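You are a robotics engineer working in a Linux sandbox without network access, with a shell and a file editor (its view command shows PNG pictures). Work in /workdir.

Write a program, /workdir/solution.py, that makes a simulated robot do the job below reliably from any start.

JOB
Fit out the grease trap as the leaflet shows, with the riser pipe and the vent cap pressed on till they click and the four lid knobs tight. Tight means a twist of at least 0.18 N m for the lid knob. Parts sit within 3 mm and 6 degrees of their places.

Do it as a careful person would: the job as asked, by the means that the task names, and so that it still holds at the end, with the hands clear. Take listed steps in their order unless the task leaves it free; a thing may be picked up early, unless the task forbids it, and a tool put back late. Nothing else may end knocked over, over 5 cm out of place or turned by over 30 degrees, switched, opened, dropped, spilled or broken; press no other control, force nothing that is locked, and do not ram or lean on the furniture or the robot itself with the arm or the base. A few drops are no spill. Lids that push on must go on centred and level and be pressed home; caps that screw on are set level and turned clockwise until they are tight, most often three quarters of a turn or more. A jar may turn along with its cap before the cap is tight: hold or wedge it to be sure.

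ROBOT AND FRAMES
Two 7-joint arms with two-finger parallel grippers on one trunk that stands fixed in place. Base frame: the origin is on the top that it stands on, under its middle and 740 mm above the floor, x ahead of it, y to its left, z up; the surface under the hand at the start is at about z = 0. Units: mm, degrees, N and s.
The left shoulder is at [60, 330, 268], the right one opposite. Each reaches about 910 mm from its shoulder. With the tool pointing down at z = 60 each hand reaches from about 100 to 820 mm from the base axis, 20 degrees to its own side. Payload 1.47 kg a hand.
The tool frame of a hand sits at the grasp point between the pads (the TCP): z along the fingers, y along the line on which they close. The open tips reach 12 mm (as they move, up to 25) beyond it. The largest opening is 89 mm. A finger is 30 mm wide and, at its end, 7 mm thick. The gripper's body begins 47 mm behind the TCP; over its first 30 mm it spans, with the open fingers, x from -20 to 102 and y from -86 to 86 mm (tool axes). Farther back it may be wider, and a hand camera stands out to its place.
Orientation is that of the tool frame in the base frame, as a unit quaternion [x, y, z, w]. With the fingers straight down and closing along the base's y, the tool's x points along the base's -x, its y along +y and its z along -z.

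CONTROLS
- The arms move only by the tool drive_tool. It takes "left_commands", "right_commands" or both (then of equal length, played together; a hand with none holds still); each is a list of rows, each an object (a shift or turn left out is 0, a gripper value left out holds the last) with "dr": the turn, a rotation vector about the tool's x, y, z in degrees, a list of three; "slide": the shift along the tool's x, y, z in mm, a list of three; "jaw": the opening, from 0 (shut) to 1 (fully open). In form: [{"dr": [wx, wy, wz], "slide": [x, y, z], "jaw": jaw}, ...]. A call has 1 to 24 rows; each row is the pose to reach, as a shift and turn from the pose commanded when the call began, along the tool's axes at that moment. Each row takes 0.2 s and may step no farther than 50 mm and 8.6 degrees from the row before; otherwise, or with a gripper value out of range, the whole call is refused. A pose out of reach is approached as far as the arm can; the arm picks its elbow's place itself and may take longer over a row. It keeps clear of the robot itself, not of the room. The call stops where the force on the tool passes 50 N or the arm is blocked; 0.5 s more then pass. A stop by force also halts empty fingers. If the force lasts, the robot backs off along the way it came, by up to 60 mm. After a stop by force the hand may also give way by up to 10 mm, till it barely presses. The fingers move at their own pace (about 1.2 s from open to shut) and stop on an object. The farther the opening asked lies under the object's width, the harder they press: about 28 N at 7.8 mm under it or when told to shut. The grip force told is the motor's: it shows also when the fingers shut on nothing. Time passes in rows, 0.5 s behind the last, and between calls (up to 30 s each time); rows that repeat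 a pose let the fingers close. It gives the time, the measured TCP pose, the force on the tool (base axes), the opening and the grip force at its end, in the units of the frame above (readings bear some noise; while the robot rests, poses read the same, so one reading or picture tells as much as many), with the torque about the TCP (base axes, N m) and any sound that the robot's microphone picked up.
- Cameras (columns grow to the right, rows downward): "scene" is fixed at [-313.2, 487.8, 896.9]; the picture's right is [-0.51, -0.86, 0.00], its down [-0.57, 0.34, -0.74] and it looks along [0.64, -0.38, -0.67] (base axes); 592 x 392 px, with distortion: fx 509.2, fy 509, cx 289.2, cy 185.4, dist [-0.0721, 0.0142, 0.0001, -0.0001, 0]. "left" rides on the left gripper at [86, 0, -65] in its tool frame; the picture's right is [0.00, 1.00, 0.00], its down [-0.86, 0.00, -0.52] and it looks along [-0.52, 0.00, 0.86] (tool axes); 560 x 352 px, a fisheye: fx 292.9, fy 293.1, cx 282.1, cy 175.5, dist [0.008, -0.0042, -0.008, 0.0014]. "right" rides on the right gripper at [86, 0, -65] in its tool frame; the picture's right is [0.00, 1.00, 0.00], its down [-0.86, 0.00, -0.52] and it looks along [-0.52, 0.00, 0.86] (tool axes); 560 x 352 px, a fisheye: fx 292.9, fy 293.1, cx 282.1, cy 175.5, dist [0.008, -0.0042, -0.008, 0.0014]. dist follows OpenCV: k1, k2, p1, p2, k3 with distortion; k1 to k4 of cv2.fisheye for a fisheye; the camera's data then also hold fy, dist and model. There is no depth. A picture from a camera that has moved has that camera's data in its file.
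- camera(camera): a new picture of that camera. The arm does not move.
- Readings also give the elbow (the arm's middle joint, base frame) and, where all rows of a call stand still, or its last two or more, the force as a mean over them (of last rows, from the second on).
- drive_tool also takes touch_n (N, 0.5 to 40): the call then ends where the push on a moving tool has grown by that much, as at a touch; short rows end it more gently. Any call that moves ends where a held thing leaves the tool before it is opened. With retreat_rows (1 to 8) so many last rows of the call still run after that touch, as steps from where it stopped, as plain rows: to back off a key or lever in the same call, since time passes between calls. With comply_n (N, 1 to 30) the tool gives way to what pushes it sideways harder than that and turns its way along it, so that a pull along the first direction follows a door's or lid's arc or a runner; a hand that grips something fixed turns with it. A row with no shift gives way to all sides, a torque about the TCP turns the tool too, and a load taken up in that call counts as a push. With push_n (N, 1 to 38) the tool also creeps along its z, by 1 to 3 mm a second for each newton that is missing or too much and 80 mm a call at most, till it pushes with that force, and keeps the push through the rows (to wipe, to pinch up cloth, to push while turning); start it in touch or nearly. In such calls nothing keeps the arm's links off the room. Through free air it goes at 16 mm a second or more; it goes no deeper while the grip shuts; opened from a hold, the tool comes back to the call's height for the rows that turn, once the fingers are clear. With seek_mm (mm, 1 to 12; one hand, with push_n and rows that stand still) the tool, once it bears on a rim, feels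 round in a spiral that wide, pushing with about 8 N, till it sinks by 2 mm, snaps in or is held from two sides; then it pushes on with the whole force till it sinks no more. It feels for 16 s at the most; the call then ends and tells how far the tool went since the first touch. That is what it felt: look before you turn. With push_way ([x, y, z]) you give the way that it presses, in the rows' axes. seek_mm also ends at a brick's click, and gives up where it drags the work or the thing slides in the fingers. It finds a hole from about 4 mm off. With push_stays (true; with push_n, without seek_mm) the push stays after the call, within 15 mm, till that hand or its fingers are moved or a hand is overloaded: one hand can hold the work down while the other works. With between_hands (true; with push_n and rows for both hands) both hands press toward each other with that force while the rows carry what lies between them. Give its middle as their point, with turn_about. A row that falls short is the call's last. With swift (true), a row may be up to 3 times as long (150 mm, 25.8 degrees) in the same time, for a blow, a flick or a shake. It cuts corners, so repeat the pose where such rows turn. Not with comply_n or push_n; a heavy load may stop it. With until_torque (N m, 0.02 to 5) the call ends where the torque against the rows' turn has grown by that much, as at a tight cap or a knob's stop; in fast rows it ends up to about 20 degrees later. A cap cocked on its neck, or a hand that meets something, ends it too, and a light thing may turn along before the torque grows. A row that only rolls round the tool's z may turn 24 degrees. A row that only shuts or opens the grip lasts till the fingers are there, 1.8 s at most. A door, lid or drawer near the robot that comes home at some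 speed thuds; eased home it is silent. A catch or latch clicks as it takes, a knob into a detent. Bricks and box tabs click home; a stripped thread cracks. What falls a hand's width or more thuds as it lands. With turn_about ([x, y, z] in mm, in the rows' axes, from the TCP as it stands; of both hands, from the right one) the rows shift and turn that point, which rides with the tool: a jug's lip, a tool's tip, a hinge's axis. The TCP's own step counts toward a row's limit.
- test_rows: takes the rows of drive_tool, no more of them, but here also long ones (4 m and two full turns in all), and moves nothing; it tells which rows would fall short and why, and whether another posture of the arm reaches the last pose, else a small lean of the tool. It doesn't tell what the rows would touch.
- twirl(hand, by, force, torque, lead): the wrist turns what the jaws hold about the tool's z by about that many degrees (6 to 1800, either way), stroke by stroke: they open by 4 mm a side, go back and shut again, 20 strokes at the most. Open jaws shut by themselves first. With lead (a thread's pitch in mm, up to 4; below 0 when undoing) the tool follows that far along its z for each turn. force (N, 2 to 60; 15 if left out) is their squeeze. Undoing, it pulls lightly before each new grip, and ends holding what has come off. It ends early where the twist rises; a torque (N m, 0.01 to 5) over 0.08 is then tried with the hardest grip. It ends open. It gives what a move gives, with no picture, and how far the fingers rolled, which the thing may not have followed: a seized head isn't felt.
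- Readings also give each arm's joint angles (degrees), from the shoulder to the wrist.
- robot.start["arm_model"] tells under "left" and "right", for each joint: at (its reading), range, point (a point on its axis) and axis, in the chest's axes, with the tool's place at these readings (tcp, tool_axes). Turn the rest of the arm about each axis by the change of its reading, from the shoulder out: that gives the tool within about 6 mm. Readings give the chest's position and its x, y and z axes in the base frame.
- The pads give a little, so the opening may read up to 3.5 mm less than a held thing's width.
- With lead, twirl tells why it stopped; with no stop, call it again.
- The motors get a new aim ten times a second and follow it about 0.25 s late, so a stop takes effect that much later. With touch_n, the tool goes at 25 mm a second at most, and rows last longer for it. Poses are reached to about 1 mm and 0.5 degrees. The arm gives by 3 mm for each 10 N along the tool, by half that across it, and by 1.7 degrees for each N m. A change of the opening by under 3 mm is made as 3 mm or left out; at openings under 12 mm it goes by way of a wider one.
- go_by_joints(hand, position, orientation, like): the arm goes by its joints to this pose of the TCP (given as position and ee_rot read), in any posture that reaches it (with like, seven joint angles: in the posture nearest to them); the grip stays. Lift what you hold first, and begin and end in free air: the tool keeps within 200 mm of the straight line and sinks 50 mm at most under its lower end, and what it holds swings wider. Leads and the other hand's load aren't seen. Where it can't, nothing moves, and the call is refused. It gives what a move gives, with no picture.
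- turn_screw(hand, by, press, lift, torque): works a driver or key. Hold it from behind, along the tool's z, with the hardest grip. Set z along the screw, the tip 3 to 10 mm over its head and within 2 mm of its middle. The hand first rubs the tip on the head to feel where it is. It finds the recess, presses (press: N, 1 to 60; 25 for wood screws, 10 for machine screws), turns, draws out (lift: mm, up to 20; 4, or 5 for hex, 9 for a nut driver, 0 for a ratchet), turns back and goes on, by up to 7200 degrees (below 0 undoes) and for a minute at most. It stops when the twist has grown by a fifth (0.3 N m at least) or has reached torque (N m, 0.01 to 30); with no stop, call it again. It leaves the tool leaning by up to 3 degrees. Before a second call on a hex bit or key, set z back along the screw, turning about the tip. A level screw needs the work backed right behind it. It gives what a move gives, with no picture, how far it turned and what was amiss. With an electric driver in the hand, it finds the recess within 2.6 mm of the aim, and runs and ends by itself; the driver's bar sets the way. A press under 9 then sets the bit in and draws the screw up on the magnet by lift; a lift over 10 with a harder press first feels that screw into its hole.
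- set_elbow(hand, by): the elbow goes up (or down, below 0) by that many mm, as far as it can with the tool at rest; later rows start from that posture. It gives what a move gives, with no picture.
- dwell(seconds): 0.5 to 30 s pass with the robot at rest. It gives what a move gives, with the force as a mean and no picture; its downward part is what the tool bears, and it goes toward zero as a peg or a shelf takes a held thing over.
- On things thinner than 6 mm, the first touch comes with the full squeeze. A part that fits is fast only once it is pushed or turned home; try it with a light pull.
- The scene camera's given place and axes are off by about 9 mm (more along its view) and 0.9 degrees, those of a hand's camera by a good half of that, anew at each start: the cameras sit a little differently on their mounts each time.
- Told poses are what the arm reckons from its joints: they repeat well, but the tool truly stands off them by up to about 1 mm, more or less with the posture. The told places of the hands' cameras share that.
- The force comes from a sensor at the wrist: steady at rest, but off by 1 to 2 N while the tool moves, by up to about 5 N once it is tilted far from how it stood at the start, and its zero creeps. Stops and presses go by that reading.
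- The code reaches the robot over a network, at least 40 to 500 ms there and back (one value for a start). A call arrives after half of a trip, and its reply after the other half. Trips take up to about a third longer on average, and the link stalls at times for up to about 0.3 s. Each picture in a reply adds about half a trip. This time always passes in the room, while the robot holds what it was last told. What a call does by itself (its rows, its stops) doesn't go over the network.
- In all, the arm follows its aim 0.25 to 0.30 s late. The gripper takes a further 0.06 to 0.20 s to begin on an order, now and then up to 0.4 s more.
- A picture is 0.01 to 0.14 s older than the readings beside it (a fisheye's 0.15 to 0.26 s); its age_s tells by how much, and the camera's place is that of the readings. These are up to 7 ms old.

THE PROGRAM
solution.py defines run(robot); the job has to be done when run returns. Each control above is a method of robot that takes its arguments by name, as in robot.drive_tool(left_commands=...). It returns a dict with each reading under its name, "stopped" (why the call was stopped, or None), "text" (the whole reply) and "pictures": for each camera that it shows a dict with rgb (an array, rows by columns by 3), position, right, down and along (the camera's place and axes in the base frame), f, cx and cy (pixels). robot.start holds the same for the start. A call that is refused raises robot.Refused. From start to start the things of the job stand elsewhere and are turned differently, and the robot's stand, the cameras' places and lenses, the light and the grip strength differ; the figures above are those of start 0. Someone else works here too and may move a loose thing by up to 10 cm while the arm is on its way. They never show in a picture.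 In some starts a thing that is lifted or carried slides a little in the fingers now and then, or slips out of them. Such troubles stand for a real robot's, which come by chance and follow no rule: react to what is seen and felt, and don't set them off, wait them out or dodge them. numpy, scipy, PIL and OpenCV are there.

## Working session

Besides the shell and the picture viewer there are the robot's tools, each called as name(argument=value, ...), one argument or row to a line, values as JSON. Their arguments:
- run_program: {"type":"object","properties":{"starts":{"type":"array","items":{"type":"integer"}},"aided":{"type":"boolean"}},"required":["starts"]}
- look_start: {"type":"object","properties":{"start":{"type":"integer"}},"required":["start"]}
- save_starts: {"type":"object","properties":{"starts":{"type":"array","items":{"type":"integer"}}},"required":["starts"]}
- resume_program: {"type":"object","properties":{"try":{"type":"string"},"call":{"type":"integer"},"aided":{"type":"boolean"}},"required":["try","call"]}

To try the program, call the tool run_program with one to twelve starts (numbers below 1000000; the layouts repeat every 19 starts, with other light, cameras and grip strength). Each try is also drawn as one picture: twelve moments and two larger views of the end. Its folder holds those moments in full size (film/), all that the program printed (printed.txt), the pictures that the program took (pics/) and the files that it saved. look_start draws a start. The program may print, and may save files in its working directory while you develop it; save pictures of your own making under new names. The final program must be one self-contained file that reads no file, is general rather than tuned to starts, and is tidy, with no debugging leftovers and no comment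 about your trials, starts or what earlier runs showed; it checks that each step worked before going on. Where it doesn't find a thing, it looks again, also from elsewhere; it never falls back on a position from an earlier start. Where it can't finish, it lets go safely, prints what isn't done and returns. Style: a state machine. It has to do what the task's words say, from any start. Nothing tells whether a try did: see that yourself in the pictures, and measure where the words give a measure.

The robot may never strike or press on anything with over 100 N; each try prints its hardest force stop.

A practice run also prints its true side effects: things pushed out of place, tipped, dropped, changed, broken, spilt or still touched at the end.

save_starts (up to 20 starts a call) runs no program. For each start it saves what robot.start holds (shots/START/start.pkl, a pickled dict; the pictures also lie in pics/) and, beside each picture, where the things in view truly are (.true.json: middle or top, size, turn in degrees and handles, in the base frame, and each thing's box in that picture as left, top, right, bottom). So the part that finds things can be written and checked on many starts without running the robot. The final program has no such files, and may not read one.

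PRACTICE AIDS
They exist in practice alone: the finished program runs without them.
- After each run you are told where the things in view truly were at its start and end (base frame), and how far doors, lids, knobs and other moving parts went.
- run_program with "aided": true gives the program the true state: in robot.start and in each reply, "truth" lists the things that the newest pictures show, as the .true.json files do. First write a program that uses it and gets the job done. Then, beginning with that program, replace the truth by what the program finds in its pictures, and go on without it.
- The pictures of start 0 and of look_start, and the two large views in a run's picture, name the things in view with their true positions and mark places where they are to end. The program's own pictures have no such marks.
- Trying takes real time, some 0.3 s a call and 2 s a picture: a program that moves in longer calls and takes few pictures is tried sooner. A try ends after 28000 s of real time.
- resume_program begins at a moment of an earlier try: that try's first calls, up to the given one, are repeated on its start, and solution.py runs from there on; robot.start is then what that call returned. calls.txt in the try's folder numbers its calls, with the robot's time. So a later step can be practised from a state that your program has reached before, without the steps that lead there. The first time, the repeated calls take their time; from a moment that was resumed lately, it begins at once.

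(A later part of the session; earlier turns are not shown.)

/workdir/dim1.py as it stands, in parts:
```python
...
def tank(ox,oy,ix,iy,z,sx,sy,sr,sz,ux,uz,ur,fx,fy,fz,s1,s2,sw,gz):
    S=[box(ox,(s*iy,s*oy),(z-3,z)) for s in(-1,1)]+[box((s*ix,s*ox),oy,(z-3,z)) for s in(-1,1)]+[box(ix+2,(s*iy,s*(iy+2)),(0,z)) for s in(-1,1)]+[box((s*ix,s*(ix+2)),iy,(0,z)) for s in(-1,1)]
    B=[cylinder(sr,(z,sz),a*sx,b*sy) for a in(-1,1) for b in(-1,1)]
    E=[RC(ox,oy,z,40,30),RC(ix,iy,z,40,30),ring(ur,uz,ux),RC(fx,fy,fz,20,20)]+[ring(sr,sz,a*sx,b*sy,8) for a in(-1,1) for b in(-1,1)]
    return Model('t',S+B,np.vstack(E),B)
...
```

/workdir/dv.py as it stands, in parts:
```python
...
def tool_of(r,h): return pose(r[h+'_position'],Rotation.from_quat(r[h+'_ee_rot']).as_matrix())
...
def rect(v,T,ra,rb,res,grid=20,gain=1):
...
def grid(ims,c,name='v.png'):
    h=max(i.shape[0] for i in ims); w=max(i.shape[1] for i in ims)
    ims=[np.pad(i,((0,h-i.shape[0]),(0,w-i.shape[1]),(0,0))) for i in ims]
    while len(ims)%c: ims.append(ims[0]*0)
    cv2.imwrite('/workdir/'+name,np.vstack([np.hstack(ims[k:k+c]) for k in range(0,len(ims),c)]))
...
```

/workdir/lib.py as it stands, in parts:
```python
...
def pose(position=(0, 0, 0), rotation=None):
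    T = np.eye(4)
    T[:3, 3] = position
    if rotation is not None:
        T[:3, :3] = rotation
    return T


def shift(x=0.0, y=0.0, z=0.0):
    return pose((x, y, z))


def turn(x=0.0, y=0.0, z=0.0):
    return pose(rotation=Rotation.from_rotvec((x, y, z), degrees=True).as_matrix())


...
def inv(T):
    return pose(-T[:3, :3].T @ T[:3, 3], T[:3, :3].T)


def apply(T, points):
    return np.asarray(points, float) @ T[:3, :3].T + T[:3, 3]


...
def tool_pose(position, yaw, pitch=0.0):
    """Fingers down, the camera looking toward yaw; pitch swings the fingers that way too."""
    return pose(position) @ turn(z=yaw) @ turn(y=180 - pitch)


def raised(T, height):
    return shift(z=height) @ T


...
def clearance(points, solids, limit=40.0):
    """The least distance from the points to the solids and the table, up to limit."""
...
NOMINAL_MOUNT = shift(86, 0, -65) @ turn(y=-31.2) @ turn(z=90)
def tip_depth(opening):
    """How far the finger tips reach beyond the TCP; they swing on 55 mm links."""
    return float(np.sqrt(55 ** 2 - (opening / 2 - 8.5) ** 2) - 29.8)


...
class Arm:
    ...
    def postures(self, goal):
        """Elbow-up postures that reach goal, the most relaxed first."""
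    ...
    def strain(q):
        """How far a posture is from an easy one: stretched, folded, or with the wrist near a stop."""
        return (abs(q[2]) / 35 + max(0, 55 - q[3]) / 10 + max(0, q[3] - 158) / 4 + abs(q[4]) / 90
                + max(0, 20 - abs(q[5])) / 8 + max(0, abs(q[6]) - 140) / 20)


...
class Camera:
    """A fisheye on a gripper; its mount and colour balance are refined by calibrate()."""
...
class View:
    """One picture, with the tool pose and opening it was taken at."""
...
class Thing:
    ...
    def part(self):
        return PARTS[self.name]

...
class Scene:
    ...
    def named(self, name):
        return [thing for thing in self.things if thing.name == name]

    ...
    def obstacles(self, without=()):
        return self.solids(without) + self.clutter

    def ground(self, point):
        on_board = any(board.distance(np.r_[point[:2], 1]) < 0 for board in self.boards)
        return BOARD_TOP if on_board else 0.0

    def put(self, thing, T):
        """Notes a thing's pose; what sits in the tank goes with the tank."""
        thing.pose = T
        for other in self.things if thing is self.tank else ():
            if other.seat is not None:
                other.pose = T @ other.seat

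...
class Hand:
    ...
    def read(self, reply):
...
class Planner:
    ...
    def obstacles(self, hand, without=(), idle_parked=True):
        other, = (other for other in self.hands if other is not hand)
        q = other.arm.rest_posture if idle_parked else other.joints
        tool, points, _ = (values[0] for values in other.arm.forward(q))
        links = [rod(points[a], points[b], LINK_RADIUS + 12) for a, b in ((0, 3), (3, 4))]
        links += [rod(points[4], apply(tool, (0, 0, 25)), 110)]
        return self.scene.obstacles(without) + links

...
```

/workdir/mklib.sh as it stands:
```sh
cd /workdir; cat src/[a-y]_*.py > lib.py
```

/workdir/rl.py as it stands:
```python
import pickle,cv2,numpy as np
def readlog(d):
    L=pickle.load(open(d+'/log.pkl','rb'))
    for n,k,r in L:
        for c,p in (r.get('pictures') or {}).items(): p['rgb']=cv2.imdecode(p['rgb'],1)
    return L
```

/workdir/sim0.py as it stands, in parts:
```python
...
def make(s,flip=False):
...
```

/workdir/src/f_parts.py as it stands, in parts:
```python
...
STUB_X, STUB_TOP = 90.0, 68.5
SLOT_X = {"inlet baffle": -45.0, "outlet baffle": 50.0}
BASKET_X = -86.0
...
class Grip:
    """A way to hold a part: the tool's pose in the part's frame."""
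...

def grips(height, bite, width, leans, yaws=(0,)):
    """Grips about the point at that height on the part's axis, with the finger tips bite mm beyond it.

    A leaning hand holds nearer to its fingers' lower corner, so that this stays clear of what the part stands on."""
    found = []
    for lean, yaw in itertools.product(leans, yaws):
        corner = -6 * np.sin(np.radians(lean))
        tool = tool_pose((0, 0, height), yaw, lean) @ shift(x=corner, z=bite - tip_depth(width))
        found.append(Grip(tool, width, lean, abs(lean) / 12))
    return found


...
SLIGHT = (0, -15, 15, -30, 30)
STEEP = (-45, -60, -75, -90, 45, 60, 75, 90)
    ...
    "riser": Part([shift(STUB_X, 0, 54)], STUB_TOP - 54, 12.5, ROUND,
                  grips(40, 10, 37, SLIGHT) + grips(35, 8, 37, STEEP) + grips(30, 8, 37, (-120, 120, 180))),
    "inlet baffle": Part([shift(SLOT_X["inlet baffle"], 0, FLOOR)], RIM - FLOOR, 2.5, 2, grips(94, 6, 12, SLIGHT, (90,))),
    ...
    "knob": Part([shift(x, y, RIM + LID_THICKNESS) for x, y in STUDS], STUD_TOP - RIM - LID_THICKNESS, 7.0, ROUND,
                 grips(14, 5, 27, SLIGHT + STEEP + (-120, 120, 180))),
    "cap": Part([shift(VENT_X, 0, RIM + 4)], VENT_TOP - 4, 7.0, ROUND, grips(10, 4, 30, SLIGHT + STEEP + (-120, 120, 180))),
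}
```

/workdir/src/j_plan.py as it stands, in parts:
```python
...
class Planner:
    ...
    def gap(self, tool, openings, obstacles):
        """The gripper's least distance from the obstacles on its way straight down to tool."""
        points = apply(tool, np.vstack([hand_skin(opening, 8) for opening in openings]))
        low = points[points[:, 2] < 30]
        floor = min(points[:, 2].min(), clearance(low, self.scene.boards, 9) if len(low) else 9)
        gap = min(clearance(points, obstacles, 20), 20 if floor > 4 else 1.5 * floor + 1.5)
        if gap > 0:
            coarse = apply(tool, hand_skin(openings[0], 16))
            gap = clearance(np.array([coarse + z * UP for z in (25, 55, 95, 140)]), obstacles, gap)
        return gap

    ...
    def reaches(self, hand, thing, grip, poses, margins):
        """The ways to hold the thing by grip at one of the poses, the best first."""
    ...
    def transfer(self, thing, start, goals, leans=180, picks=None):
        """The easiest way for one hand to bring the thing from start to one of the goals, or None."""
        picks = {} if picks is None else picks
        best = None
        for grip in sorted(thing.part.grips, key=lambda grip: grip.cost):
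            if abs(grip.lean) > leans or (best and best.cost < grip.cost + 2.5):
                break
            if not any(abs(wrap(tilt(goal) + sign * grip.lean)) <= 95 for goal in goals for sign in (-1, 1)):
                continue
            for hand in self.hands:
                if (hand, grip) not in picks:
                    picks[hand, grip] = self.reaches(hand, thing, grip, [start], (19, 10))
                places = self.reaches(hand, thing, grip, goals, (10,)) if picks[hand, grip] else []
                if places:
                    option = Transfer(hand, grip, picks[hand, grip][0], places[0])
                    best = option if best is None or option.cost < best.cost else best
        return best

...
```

```bash
cd /workdir && python3 - <<'E'
p='src/f_parts.py'; s=open(p).read()
s=s.replace('''def grips(height, bite, width, leans, yaws=(0,)):
    """Grips about the point at that height on the part's axis, with the finger tips bite mm beyond it.

    A leaning hand holds nearer to its fingers' lower corner, so that this stays clear of what the part stands on."""
    found = []
    for lean, yaw in itertools.product(leans, yaws):
        corner = -6 * np.sin(np.radians(lean))
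        tool = tool_pose((0, 0, height), yaw, lean) @ shift(x=corner, z=bite - tip_depth(width))
        found.append(Grip(tool, width, lean, abs(lean) / 12))
    return found
''','''def grips(height, bite, width, leans, yaws=(0,), corner=0.0):
    """Grips about the point at that height on the part's axis, with the finger tips bite mm beyond it.

    A leaning hand holds up to corner mm nearer to its fingers' lower edge, to keep that off the ground."""
    found = []
    for lean, yaw in itertools.product(leans, yaws):
        offset = shift(x=-corner * np.sin(np.radians(lean)), z=bite - tip_depth(width))
        found.append(Grip(tool_pose((0, 0, height), yaw, lean) @ offset, width, lean, abs(lean) / 10))
    return found


def end_grips(length, bite):
    """Grips by both ends of a round part that lies."""
    return [Grip(shift(z=length / 2) @ turn(y=90) @ turn(z=yaw) @ shift(z=bite - tip_depth(length)), length, 90, 10)
            for yaw in (90, -90)]
''')
s=s.replace("grips(40, 10, 37, SLIGHT) + grips(35, 8, 37, STEEP) + grips(30, 8, 37, (-120, 120, 180))),","grips(40, 10, 37, SLIGHT) + grips(35, 7, 37, STEEP + (-120, 120)) + grips(10, 8, 39, (180,))\n                  + end_grips(52, 11)),")
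s=s.replace("grips(14, 5, 27, SLIGHT + STEEP + (-120, 120, 180))),","grips(14, 5, 27, SLIGHT + STEEP + (-120, 120), corner=5) + grips(6, 2, 27, (180,))),")
s=s.replace("grips(10, 4, 30, SLIGHT + STEEP + (-120, 120, 180))),","grips(10, 4, 30, SLIGHT + STEEP + (-120, 120, 180), corner=5)),")
open(p,'w').write(s)
p='src/j_plan.py'; s=open(p).read()
s=s.replace('''        low = points[points[:, 2] < 30]
        floor = min(points[:, 2].min(), clearance(low, self.scene.boards, 9) if len(low) else 9)
        gap = min(clearance(points, obstacles, 20), 20 if floor > 4 else 1.5 * floor + 1.5)
''','''        is_tip = (points - tool[:3, 3]) @ tool[:3, 2] > -20
        tips, body = (min(part[:, 2].min(), clearance(part, self.scene.boards, 30)) for part in (points[is_tip], points[~is_tip]))
        gap = min(clearance(points, obstacles, 20), 3 * tips - 1.5, body - 4)
''')
s=s.replace("self.reaches(hand, thing, grip, goals, (10,))","self.reaches(hand, thing, grip, goals, (11, 7))")
open(p,'w').write(s)
E
cat > tmp1.py <<'E'
from sim0 import *
sc,hands,P=make(0)
for n in ['riser','inlet baffle','outlet baffle','basket','lid']:
    th=sc.named(n)[0]; th.seat=th.part.seats[0]
sc.put(sc.tank,sc.tank.pose)
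for th in sc.named('knob'):
  print(th.pose[:3,3])
  for g in th.part.grips[:7]:
    print(g.lean,[len(P.reaches(h,th,g,[th.pose],(19,10))) for h in hands],[[len(P.reaches(h,th,g,[sc.tank.pose@raised(s,3.5)],(10,))) for h in hands] for s in th.part.seats])
print([apply(sc.tank.pose,s[:3,3]) for s in th.part.seats])
E
python3 tmp1.py
```

```text
[512. 418.   0.]
0 [12, 0] [[12, 12], [12, 12], [12, 12], [12, 12]]
-15 [12, 0] [[12, 12], [12, 12], [12, 12], [12, 12]]
15 [12, 0] [[12, 12], [12, 12], [12, 12], [12, 12]]
-30 [12, 0] [[9, 11], [11, 11], [11, 12], [12, 12]]
30 [10, 0] [[8, 11], [11, 11], [10, 11], [11, 11]]
-45 [12, 1] [[8, 12], [10, 12], [7, 8], [12, 10]]
-60 [0, 0] [[4, 7], [9, 9], [5, 8], [7, 5]]
[236. 443.   0.]
0 [0, 0] [[12, 12], [12, 12], [12, 12], [12, 12]]
-15 [11, 0] [[12, 12], [12, 12], [12, 12], [12, 12]]
15 [11, 0] [[12, 12], [12, 12], [12, 12], [12, 12]]
-30 [8, 2] [[9, 11], [11, 11], [11, 12], [12, 12]]
30 [8, 1] [[8, 11], [11, 11], [10, 11], [11, 11]]
-45 [10, 2] [[8, 12], [10, 12], [7, 8], [12, 10]]
-60 [0, 0] [[4, 7], [9, 9], [5, 8], [7, 5]]
[199. 313.   8.]
0 [10, 8] [[12, 12], [12, 12], [12, 12], [12, 12]]
-15 [6, 2] [[12, 12], [12, 12], [12, 12], [12, 12]]
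15 [6, 5] [[12, 12], [12, 12], [12, 12], [12, 12]]
-30 [7, 4] [[9, 11], [11, 11], [11, 12], [12, 12]]
30 [8, 4] [[8, 11], [11, 11], [10, 11], [11, 11]]
-45 [6, 4] [[8, 12], [10, 12], [7, 8], [12, 10]]
-60 [0, 0] [[4, 7], [9, 9], [5, 8], [7, 5]]
[467.  81.   0.]
0 [0, 0] [[12, 12], [12, 12], [12, 12], [12, 12]]
-15 [0, 0] [[12, 12], [12, 12], [12, 12], [12, 12]]
15 [0, 0] [[12, 12], [12, 12], [12, 12], [12, 12]]
-30 [0, 0] [[9, 11], [11, 11], [11, 12], [12, 12]]
30 [0, 0] [[8, 11], [11, 11], [10, 11], [11, 11]]
-45 [0, 0] [[8, 12], [10, 12], [7, 8], [12, 10]]
-60 [0, 0] [[4, 7], [9, 9], [5, 8], [7, 5]]
[array([ 420., -160.,  121.]), array([250.,  40., 121.]), array([ 250., -160.,  121.]), array([420.,  40., 121.])]
```

```bash
cd /workdir && cat > tmp1.py <<'E'
from sim0 import *
sc,hands,P=make(0)
for n in ['riser','inlet baffle','outlet baffle','basket','lid']:
    th=sc.named(n)[0]; th.seat=th.part.seats[0]
sc.put(sc.tank,sc.tank.pose)
th=sc.named('knob')[3]; ob=P.obstacles(hands[0],[th]); R=[]
for yaw in range(0,360,10):
  for lean in (-45,-30,-15,0,15,30):
    for roll in (-10,0,10):
      T=th.pose@tool_pose((0,0,14),yaw,lean)@turn(x=roll)@shift(x=-5*np.sin(np.radians(lean)),z=5-tip_depth(27))
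      R.append((round(float(P.gap(T,(37,27),ob)),1),yaw,lean,roll))
print(sorted(R)[::-1][:25]); print(sorted([r for r in R if r[3]==0])[::-1][:15])
A=hands[0].arm
for r in (140,170,190,209,230,260):
  for z in (30,170):
    print(r,z,[ (q.round(),round(A.strain(q),1)) for q in A.postures(tool_pose((60+r,330,z),180))[:2]])
E
python3 tmp1.py; cat meas.py | head -40; grep -n "test_rows\|refus" -r runs/00[3-6]*/printed.txt | head
```

```text
[(5.3, 280, -15, 0), (3.7, 170, 15, -10), (3.5, 300, -15, 10), (1.0, 180, 15, -10), (0.8, 290, -15, 10), (0.7, 220, 30, 0), (0.7, 40, -30, 0), (0.5, 50, -45, 0), (-0.2, 190, 15, -10), (-0.3, 270, -15, 0), (-0.3, 210, 15, 0), (-0.3, 30, -15, 0), (-0.4, 290, -15, 0), (-0.4, 170, 15, 0), (-0.5, 160, 15, -10), (-0.5, 40, -45, 0), (-0.7, 270, -15, 10), (-0.8, 280, -15, -10), (-0.8, 60, -45, 0), (-1.0, 310, -15, 10), (-1.0, 290, 0, 0), (-1.0, 270, 0, 0), (-1.0, 260, 0, 0), (-1.0, 250, 0, 0), (-1.0, 220, 0, 0)]
[(5.3, 280, -15, 0), (0.7, 220, 30, 0), (0.7, 40, -30, 0), (0.5, 50, -45, 0), (-0.3, 270, -15, 0), (-0.3, 210, 15, 0), (-0.3, 30, -15, 0), (-0.4, 290, -15, 0), (-0.4, 170, 15, 0), (-0.5, 40, -45, 0), (-0.8, 60, -45, 0), (-1.0, 290, 0, 0), (-1.0, 270, 0, 0), (-1.0, 260, 0, 0), (-1.0, 250, 0, 0)]
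140 30 [(array([ -42.,   -9.,   35.,  166., -166.,  -23.,  159.]), np.float64(5.7)), (array([  42.,   -9.,  -35.,  166.,  166.,  -23., -159.]), np.float64(5.7))]
140 170 [(array([ -63.,  -47.,   35.,  159., -152.,  -65.,  130.]), np.float64(2.9)), (array([  63.,  -47.,  -35.,  159.,  152.,  -65., -130.]), np.float64(3.0))]
170 30 []
170 170 [(array([  53.,  -35.,  -35.,  153.,  158.,  -59., -145.]), np.float64(3.0)), (array([ -53.,  -35.,   35.,  153., -158.,  -59.,  145.]), np.float64(3.0))]
190 30 []
190 170 [(array([  0., -62.,   0., 171.,   0.,  72.,   0.]), np.float64(3.2)), (array([  49.,  -28.,  -35.,  149.,  161.,  -56., -152.]), np.float64(3.4))]
209 30 []
209 170 [(array([  0., -56.,   0., 168.,   0.,  68.,   0.]), np.float64(2.6)), (array([ 39., -66., -35., 166., -33.,  78.,  31.]), np.float64(3.4))]
230 30 [(array([  31.,    8.,  -35.,  148., -169.,  -26.,  167.]), np.float64(4.2)), (array([ -31.,    8.,   35.,  148.,  169.,  -26., -167.]), np.float64(4.2))]
230 170 [(array([  0., -49.,   0., 165.,   0.,  64.,   0.]), np.float64(1.9)), (array([ 38., -59., -35., 164., -31.,  72.,  28.]), np.float64(2.8))]
260 30 [(array([  0., -13.,   0., 171.,   0.,  22.,   0.]), np.float64(3.3)), (array([  30.,   13.,  -35.,  142., -164.,  -28.,  161.]), np.float64(3.9))]
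260 170 [(array([  0., -40.,   0., 161.,   0.,  59.,   0.]), np.float64(0.8)), (array([ 37., -48., -35., 160., -28.,  66.,  24.]), np.float64(1.7))]
import sys; sys.path.insert(0,'src')
from a_geom import *
from rl import *
def cam_of(p,corr=None):
    T=pose(p['position'],Rotation.from_matrix(np.array([p['right'],p['down'],p['along']]).T).as_matrix())
    return T if corr is None else T@twist(corr)
def proj(p,T,X):
    Y=apply(inv(T),X); r=np.hypot(Y[...,0],Y[...,1])+1e-9; th=np.arctan2(r,Y[...,2]); k=p['dist']
    d=th*(1+k[0]*th**2+k[1]*th**4+k[2]*th**6+k[3]*th**8)/r
    return np.stack([p['f']*d*Y[...,0]+p['cx'],p['fy']*d*Y[...,1]+p['cy']],-1)
def rect(p,T,o,a,b,ra,rb,res,grid=20,gain=1):
    A,B=np.meshgrid(np.arange(ra[0],ra[1],res*np.sign(ra[1]-ra[0])),np.arange(rb[0],rb[1],res*np.sign(rb[1]-rb[0])))
    X=np.array(o)+A[...,None]*np.array(a)+B[...,None]*np.array(b)
    uv=proj(p,T,X).astype(np.float32)
    im=cv2.remap(p['rgb'],uv[...,0],uv[...,1],cv2.INTER_CUBIC)[...,::-1].copy()
    im=(255*(im/255.)**(1/gain)).astype(np.uint8)
    ov=im.copy()
    for v in range(-1000,1000,grid):
        i=np.argmin(abs(A[0]-v))
        if abs(A[0,i]-v)<res: cv2.line(ov,(i,0),(i,9999),(255,255,0),1); cv2.putText(im,str(v),(i+1,10),0,0.33,(0,0,255),1)
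        i=np.argmin(abs(B[:,0]-v))
        if abs(B[i,0]-v)<res: cv2.line(ov,(0,i),(9999,i),(255,255,0),1); cv2.putText(im,str(v),(0,i-1),0,0.33,(0,0,255),1)
    return cv2.addWeighted(im,0.75,ov,0.25,0)
def tool_of(r,h): return pose(r[h+'_position'],Rotation.from_quat(r[h+'_ee_rot']).as_matrix())
```

```bash
cd /workdir && cat t_meas.py | head -60; ls runs/005_start0/pics runs/006_start2/pics | head -60
```

```text
def run(robot):
    robot=Logged(robot)
    try: go(robot)
    finally: robot.save()
def go(robot):
    A={h:Arm(robot.start,h) for h in HANDS}
    def goto(h,T):
        for q in A[h].postures(T)[:3]:
            try: return robot.go_by_joints(hand=h,position=list(T[:3,3]),orientation=list(Rotation.from_matrix(T[:3,:3]).as_quat()),like=list(q))
            except robot.Refused: pass
        print('no',T[:3,3])
    def park(h): goto(h,tool_pose((60,A[h].side*680,400),A[h].side*-90))
    def snap(h,tag,p,yaw,pitch=0):
        if goto(h,tool_pose(p,yaw,pitch)): robot.dwell(seconds=0.5); robot.note(tag); robot.camera(camera=h)
    park('right')
    for h in HANDS:
        s=A[h].side
        for x,y,z,yaw,pitch in [(300,120,380,90,0),(450,0,380,180,0),(470,340,380,180,0),(420,680,380,200,0),(280,560,380,90,-15),(300,480,380,270,-5),(330,100,380,270,-15),(300,200,360,35,-20)]:
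            snap(h,'survey',(x,s*y,z),s*yaw,pitch)
        if h=='left':
            for yaw in (60,150,240,320): snap(h,'baffle',(400,320,175),yaw)
            for yaw in (60,150,240,320): snap(h,'basket',(425,215,190),yaw)
            for yaw in (60,150,240): snap(h,'riser',(310,195,160),yaw)
            snap(h,'riser',(290,190,160),180,30)
            snap(h,'up',(400,400,220),180)
            for yaw in (110,200): snap(h,'knob',(512,430,150),yaw)
            snap(h,'knob',(512,440,70),200); snap(h,'knob',(540,445,70),215,30)
            snap(h,'up',(450,450,260),180)
        else:
            for yaw in (-60,-120,-180,-270): snap(h,'tank',(335,-60,270),yaw)
            for p,yaw in (((335,-140,190),-90),((335,-140,190),-180),((335,-140,190),-270),((335,0,190),-90),((335,0,190),-180),((335,0,190),-270),((290,-170,180),-180),((380,50,180),-40)): snap(h,'tank',p,yaw)
            snap(h,'up',(335,-250,250),-180)
            for yaw in (-40,-130,-220,-310): snap(h,'lid',(319,-395,200),yaw)
            for yaw in (-130,-220): snap(h,'lid',(290,-430,120),yaw)
            snap(h,'up',(335,-350,250),-180)
        park(h)
runs/005_start0/pics:
000_left.json
000_left.png
000_right.json
000_right.png
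000_scene.json
000_scene.png
045_right.json
045_right.png
047_right.json
047_right.png
050_right.json
050_right.png
052_right.json
052_right.png
054_right.json
054_right.png
056_right.json
056_right.png
059_right.json
059_right.png
061_right.json
061_right.png
064_right.json
064_right.png

runs/006_start2/pics:
000_left.json
000_left.png
000_right.json
000_right.png
000_scene.json
000_scene.png
004_left.json
004_left.png
006_left.json
006_left.png
009_left.json
009_left.png
011_left.json
011_left.png
014_left.json
014_left.png
016_left.json
016_left.png
019_left.json
019_left.png
021_left.json
021_left.png
025_right.json
025_right.png
028_right.json
028_right.png
030_right.json
030_right.png
033_right.json
033_right.png
035_right.json
035_right.png
038_right.json
```

```bash
cd /workdir && cat > tmp1.py <<'E'
from dv import *
for d in ('runs/003_start0','runs/004_start0','runs/005_start0'):
    try: L=readlog(d)
    except Exception as e: print(d,e); continue
    out=[]
    for i,(n,k,r) in enumerate(L):
        if 'left_position' in r: last=r
        if n=='camera':
            h=k['camera']
            if h=='scene': continue
            o='left' if h=='right' else 'right'
            rel=inv(tool_of(last,o))@tool_of(last,h)@NOMINAL_MOUNT
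            if np.linalg.norm(rel[:3,3])<450: out.append((i,h,rel[:3,3].round().tolist(),last[o+'_opening']))
    print(d,out)
E
python3 tmp1.py
```

```text
runs/003_start0 [Errno 2] No such file or directory: 'runs/003_start0/log.pkl'
runs/004_start0 [Errno 2] No such file or directory: 'runs/004_start0/log.pkl'
runs/005_start0 [(33, 'right', [-4.0, -375.0, -75.0], 88.9), (35, 'right', [369.0, -64.0, -75.0], 88.9), (37, 'right', [369.0, -66.0, -75.0], 52.8), (39, 'right', [369.0, -66.0, -75.0], 40.0), (41, 'right', [369.0, -66.0, -75.0], 26.8), (43, 'right', [369.0, -65.0, -75.0], 0.0), (45, 'right', [67.0, 371.0, -74.0], 0.0), (47, 'right', [-369.0, 67.0, -75.0], 0.0)]
```

```bash
cd /workdir && cat > tmp1.py <<'E'
from dv import *
L=readlog('runs/005_start0'); cam=Camera(L[0][2]['pictures']['right']); ims=[]
for i,(n,k,r) in enumerate(L):
    if 'left_position' in r: last=r
    if i in (33,39,43,45,47):
        v=View(cam,r['pictures']['right']['rgb'],tool_of(last,'right'),88); T=tool_of(last,'left')
        side=i in(33,45)
        P=T@(pose(rotation=np.array([[1,0,0],[0,0,1],[0,-1,0]]).T) if side else pose(rotation=np.array([[0,1,0],[0,0,1],[1,0,0]]).T))
        ims.append(rect(v,P,(-110,130) if side else (-110,110),(-200,40),0.45,gain=1.6))
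grid(ims,3)
E
python3 tmp1.py
```

```text
(no output)
```

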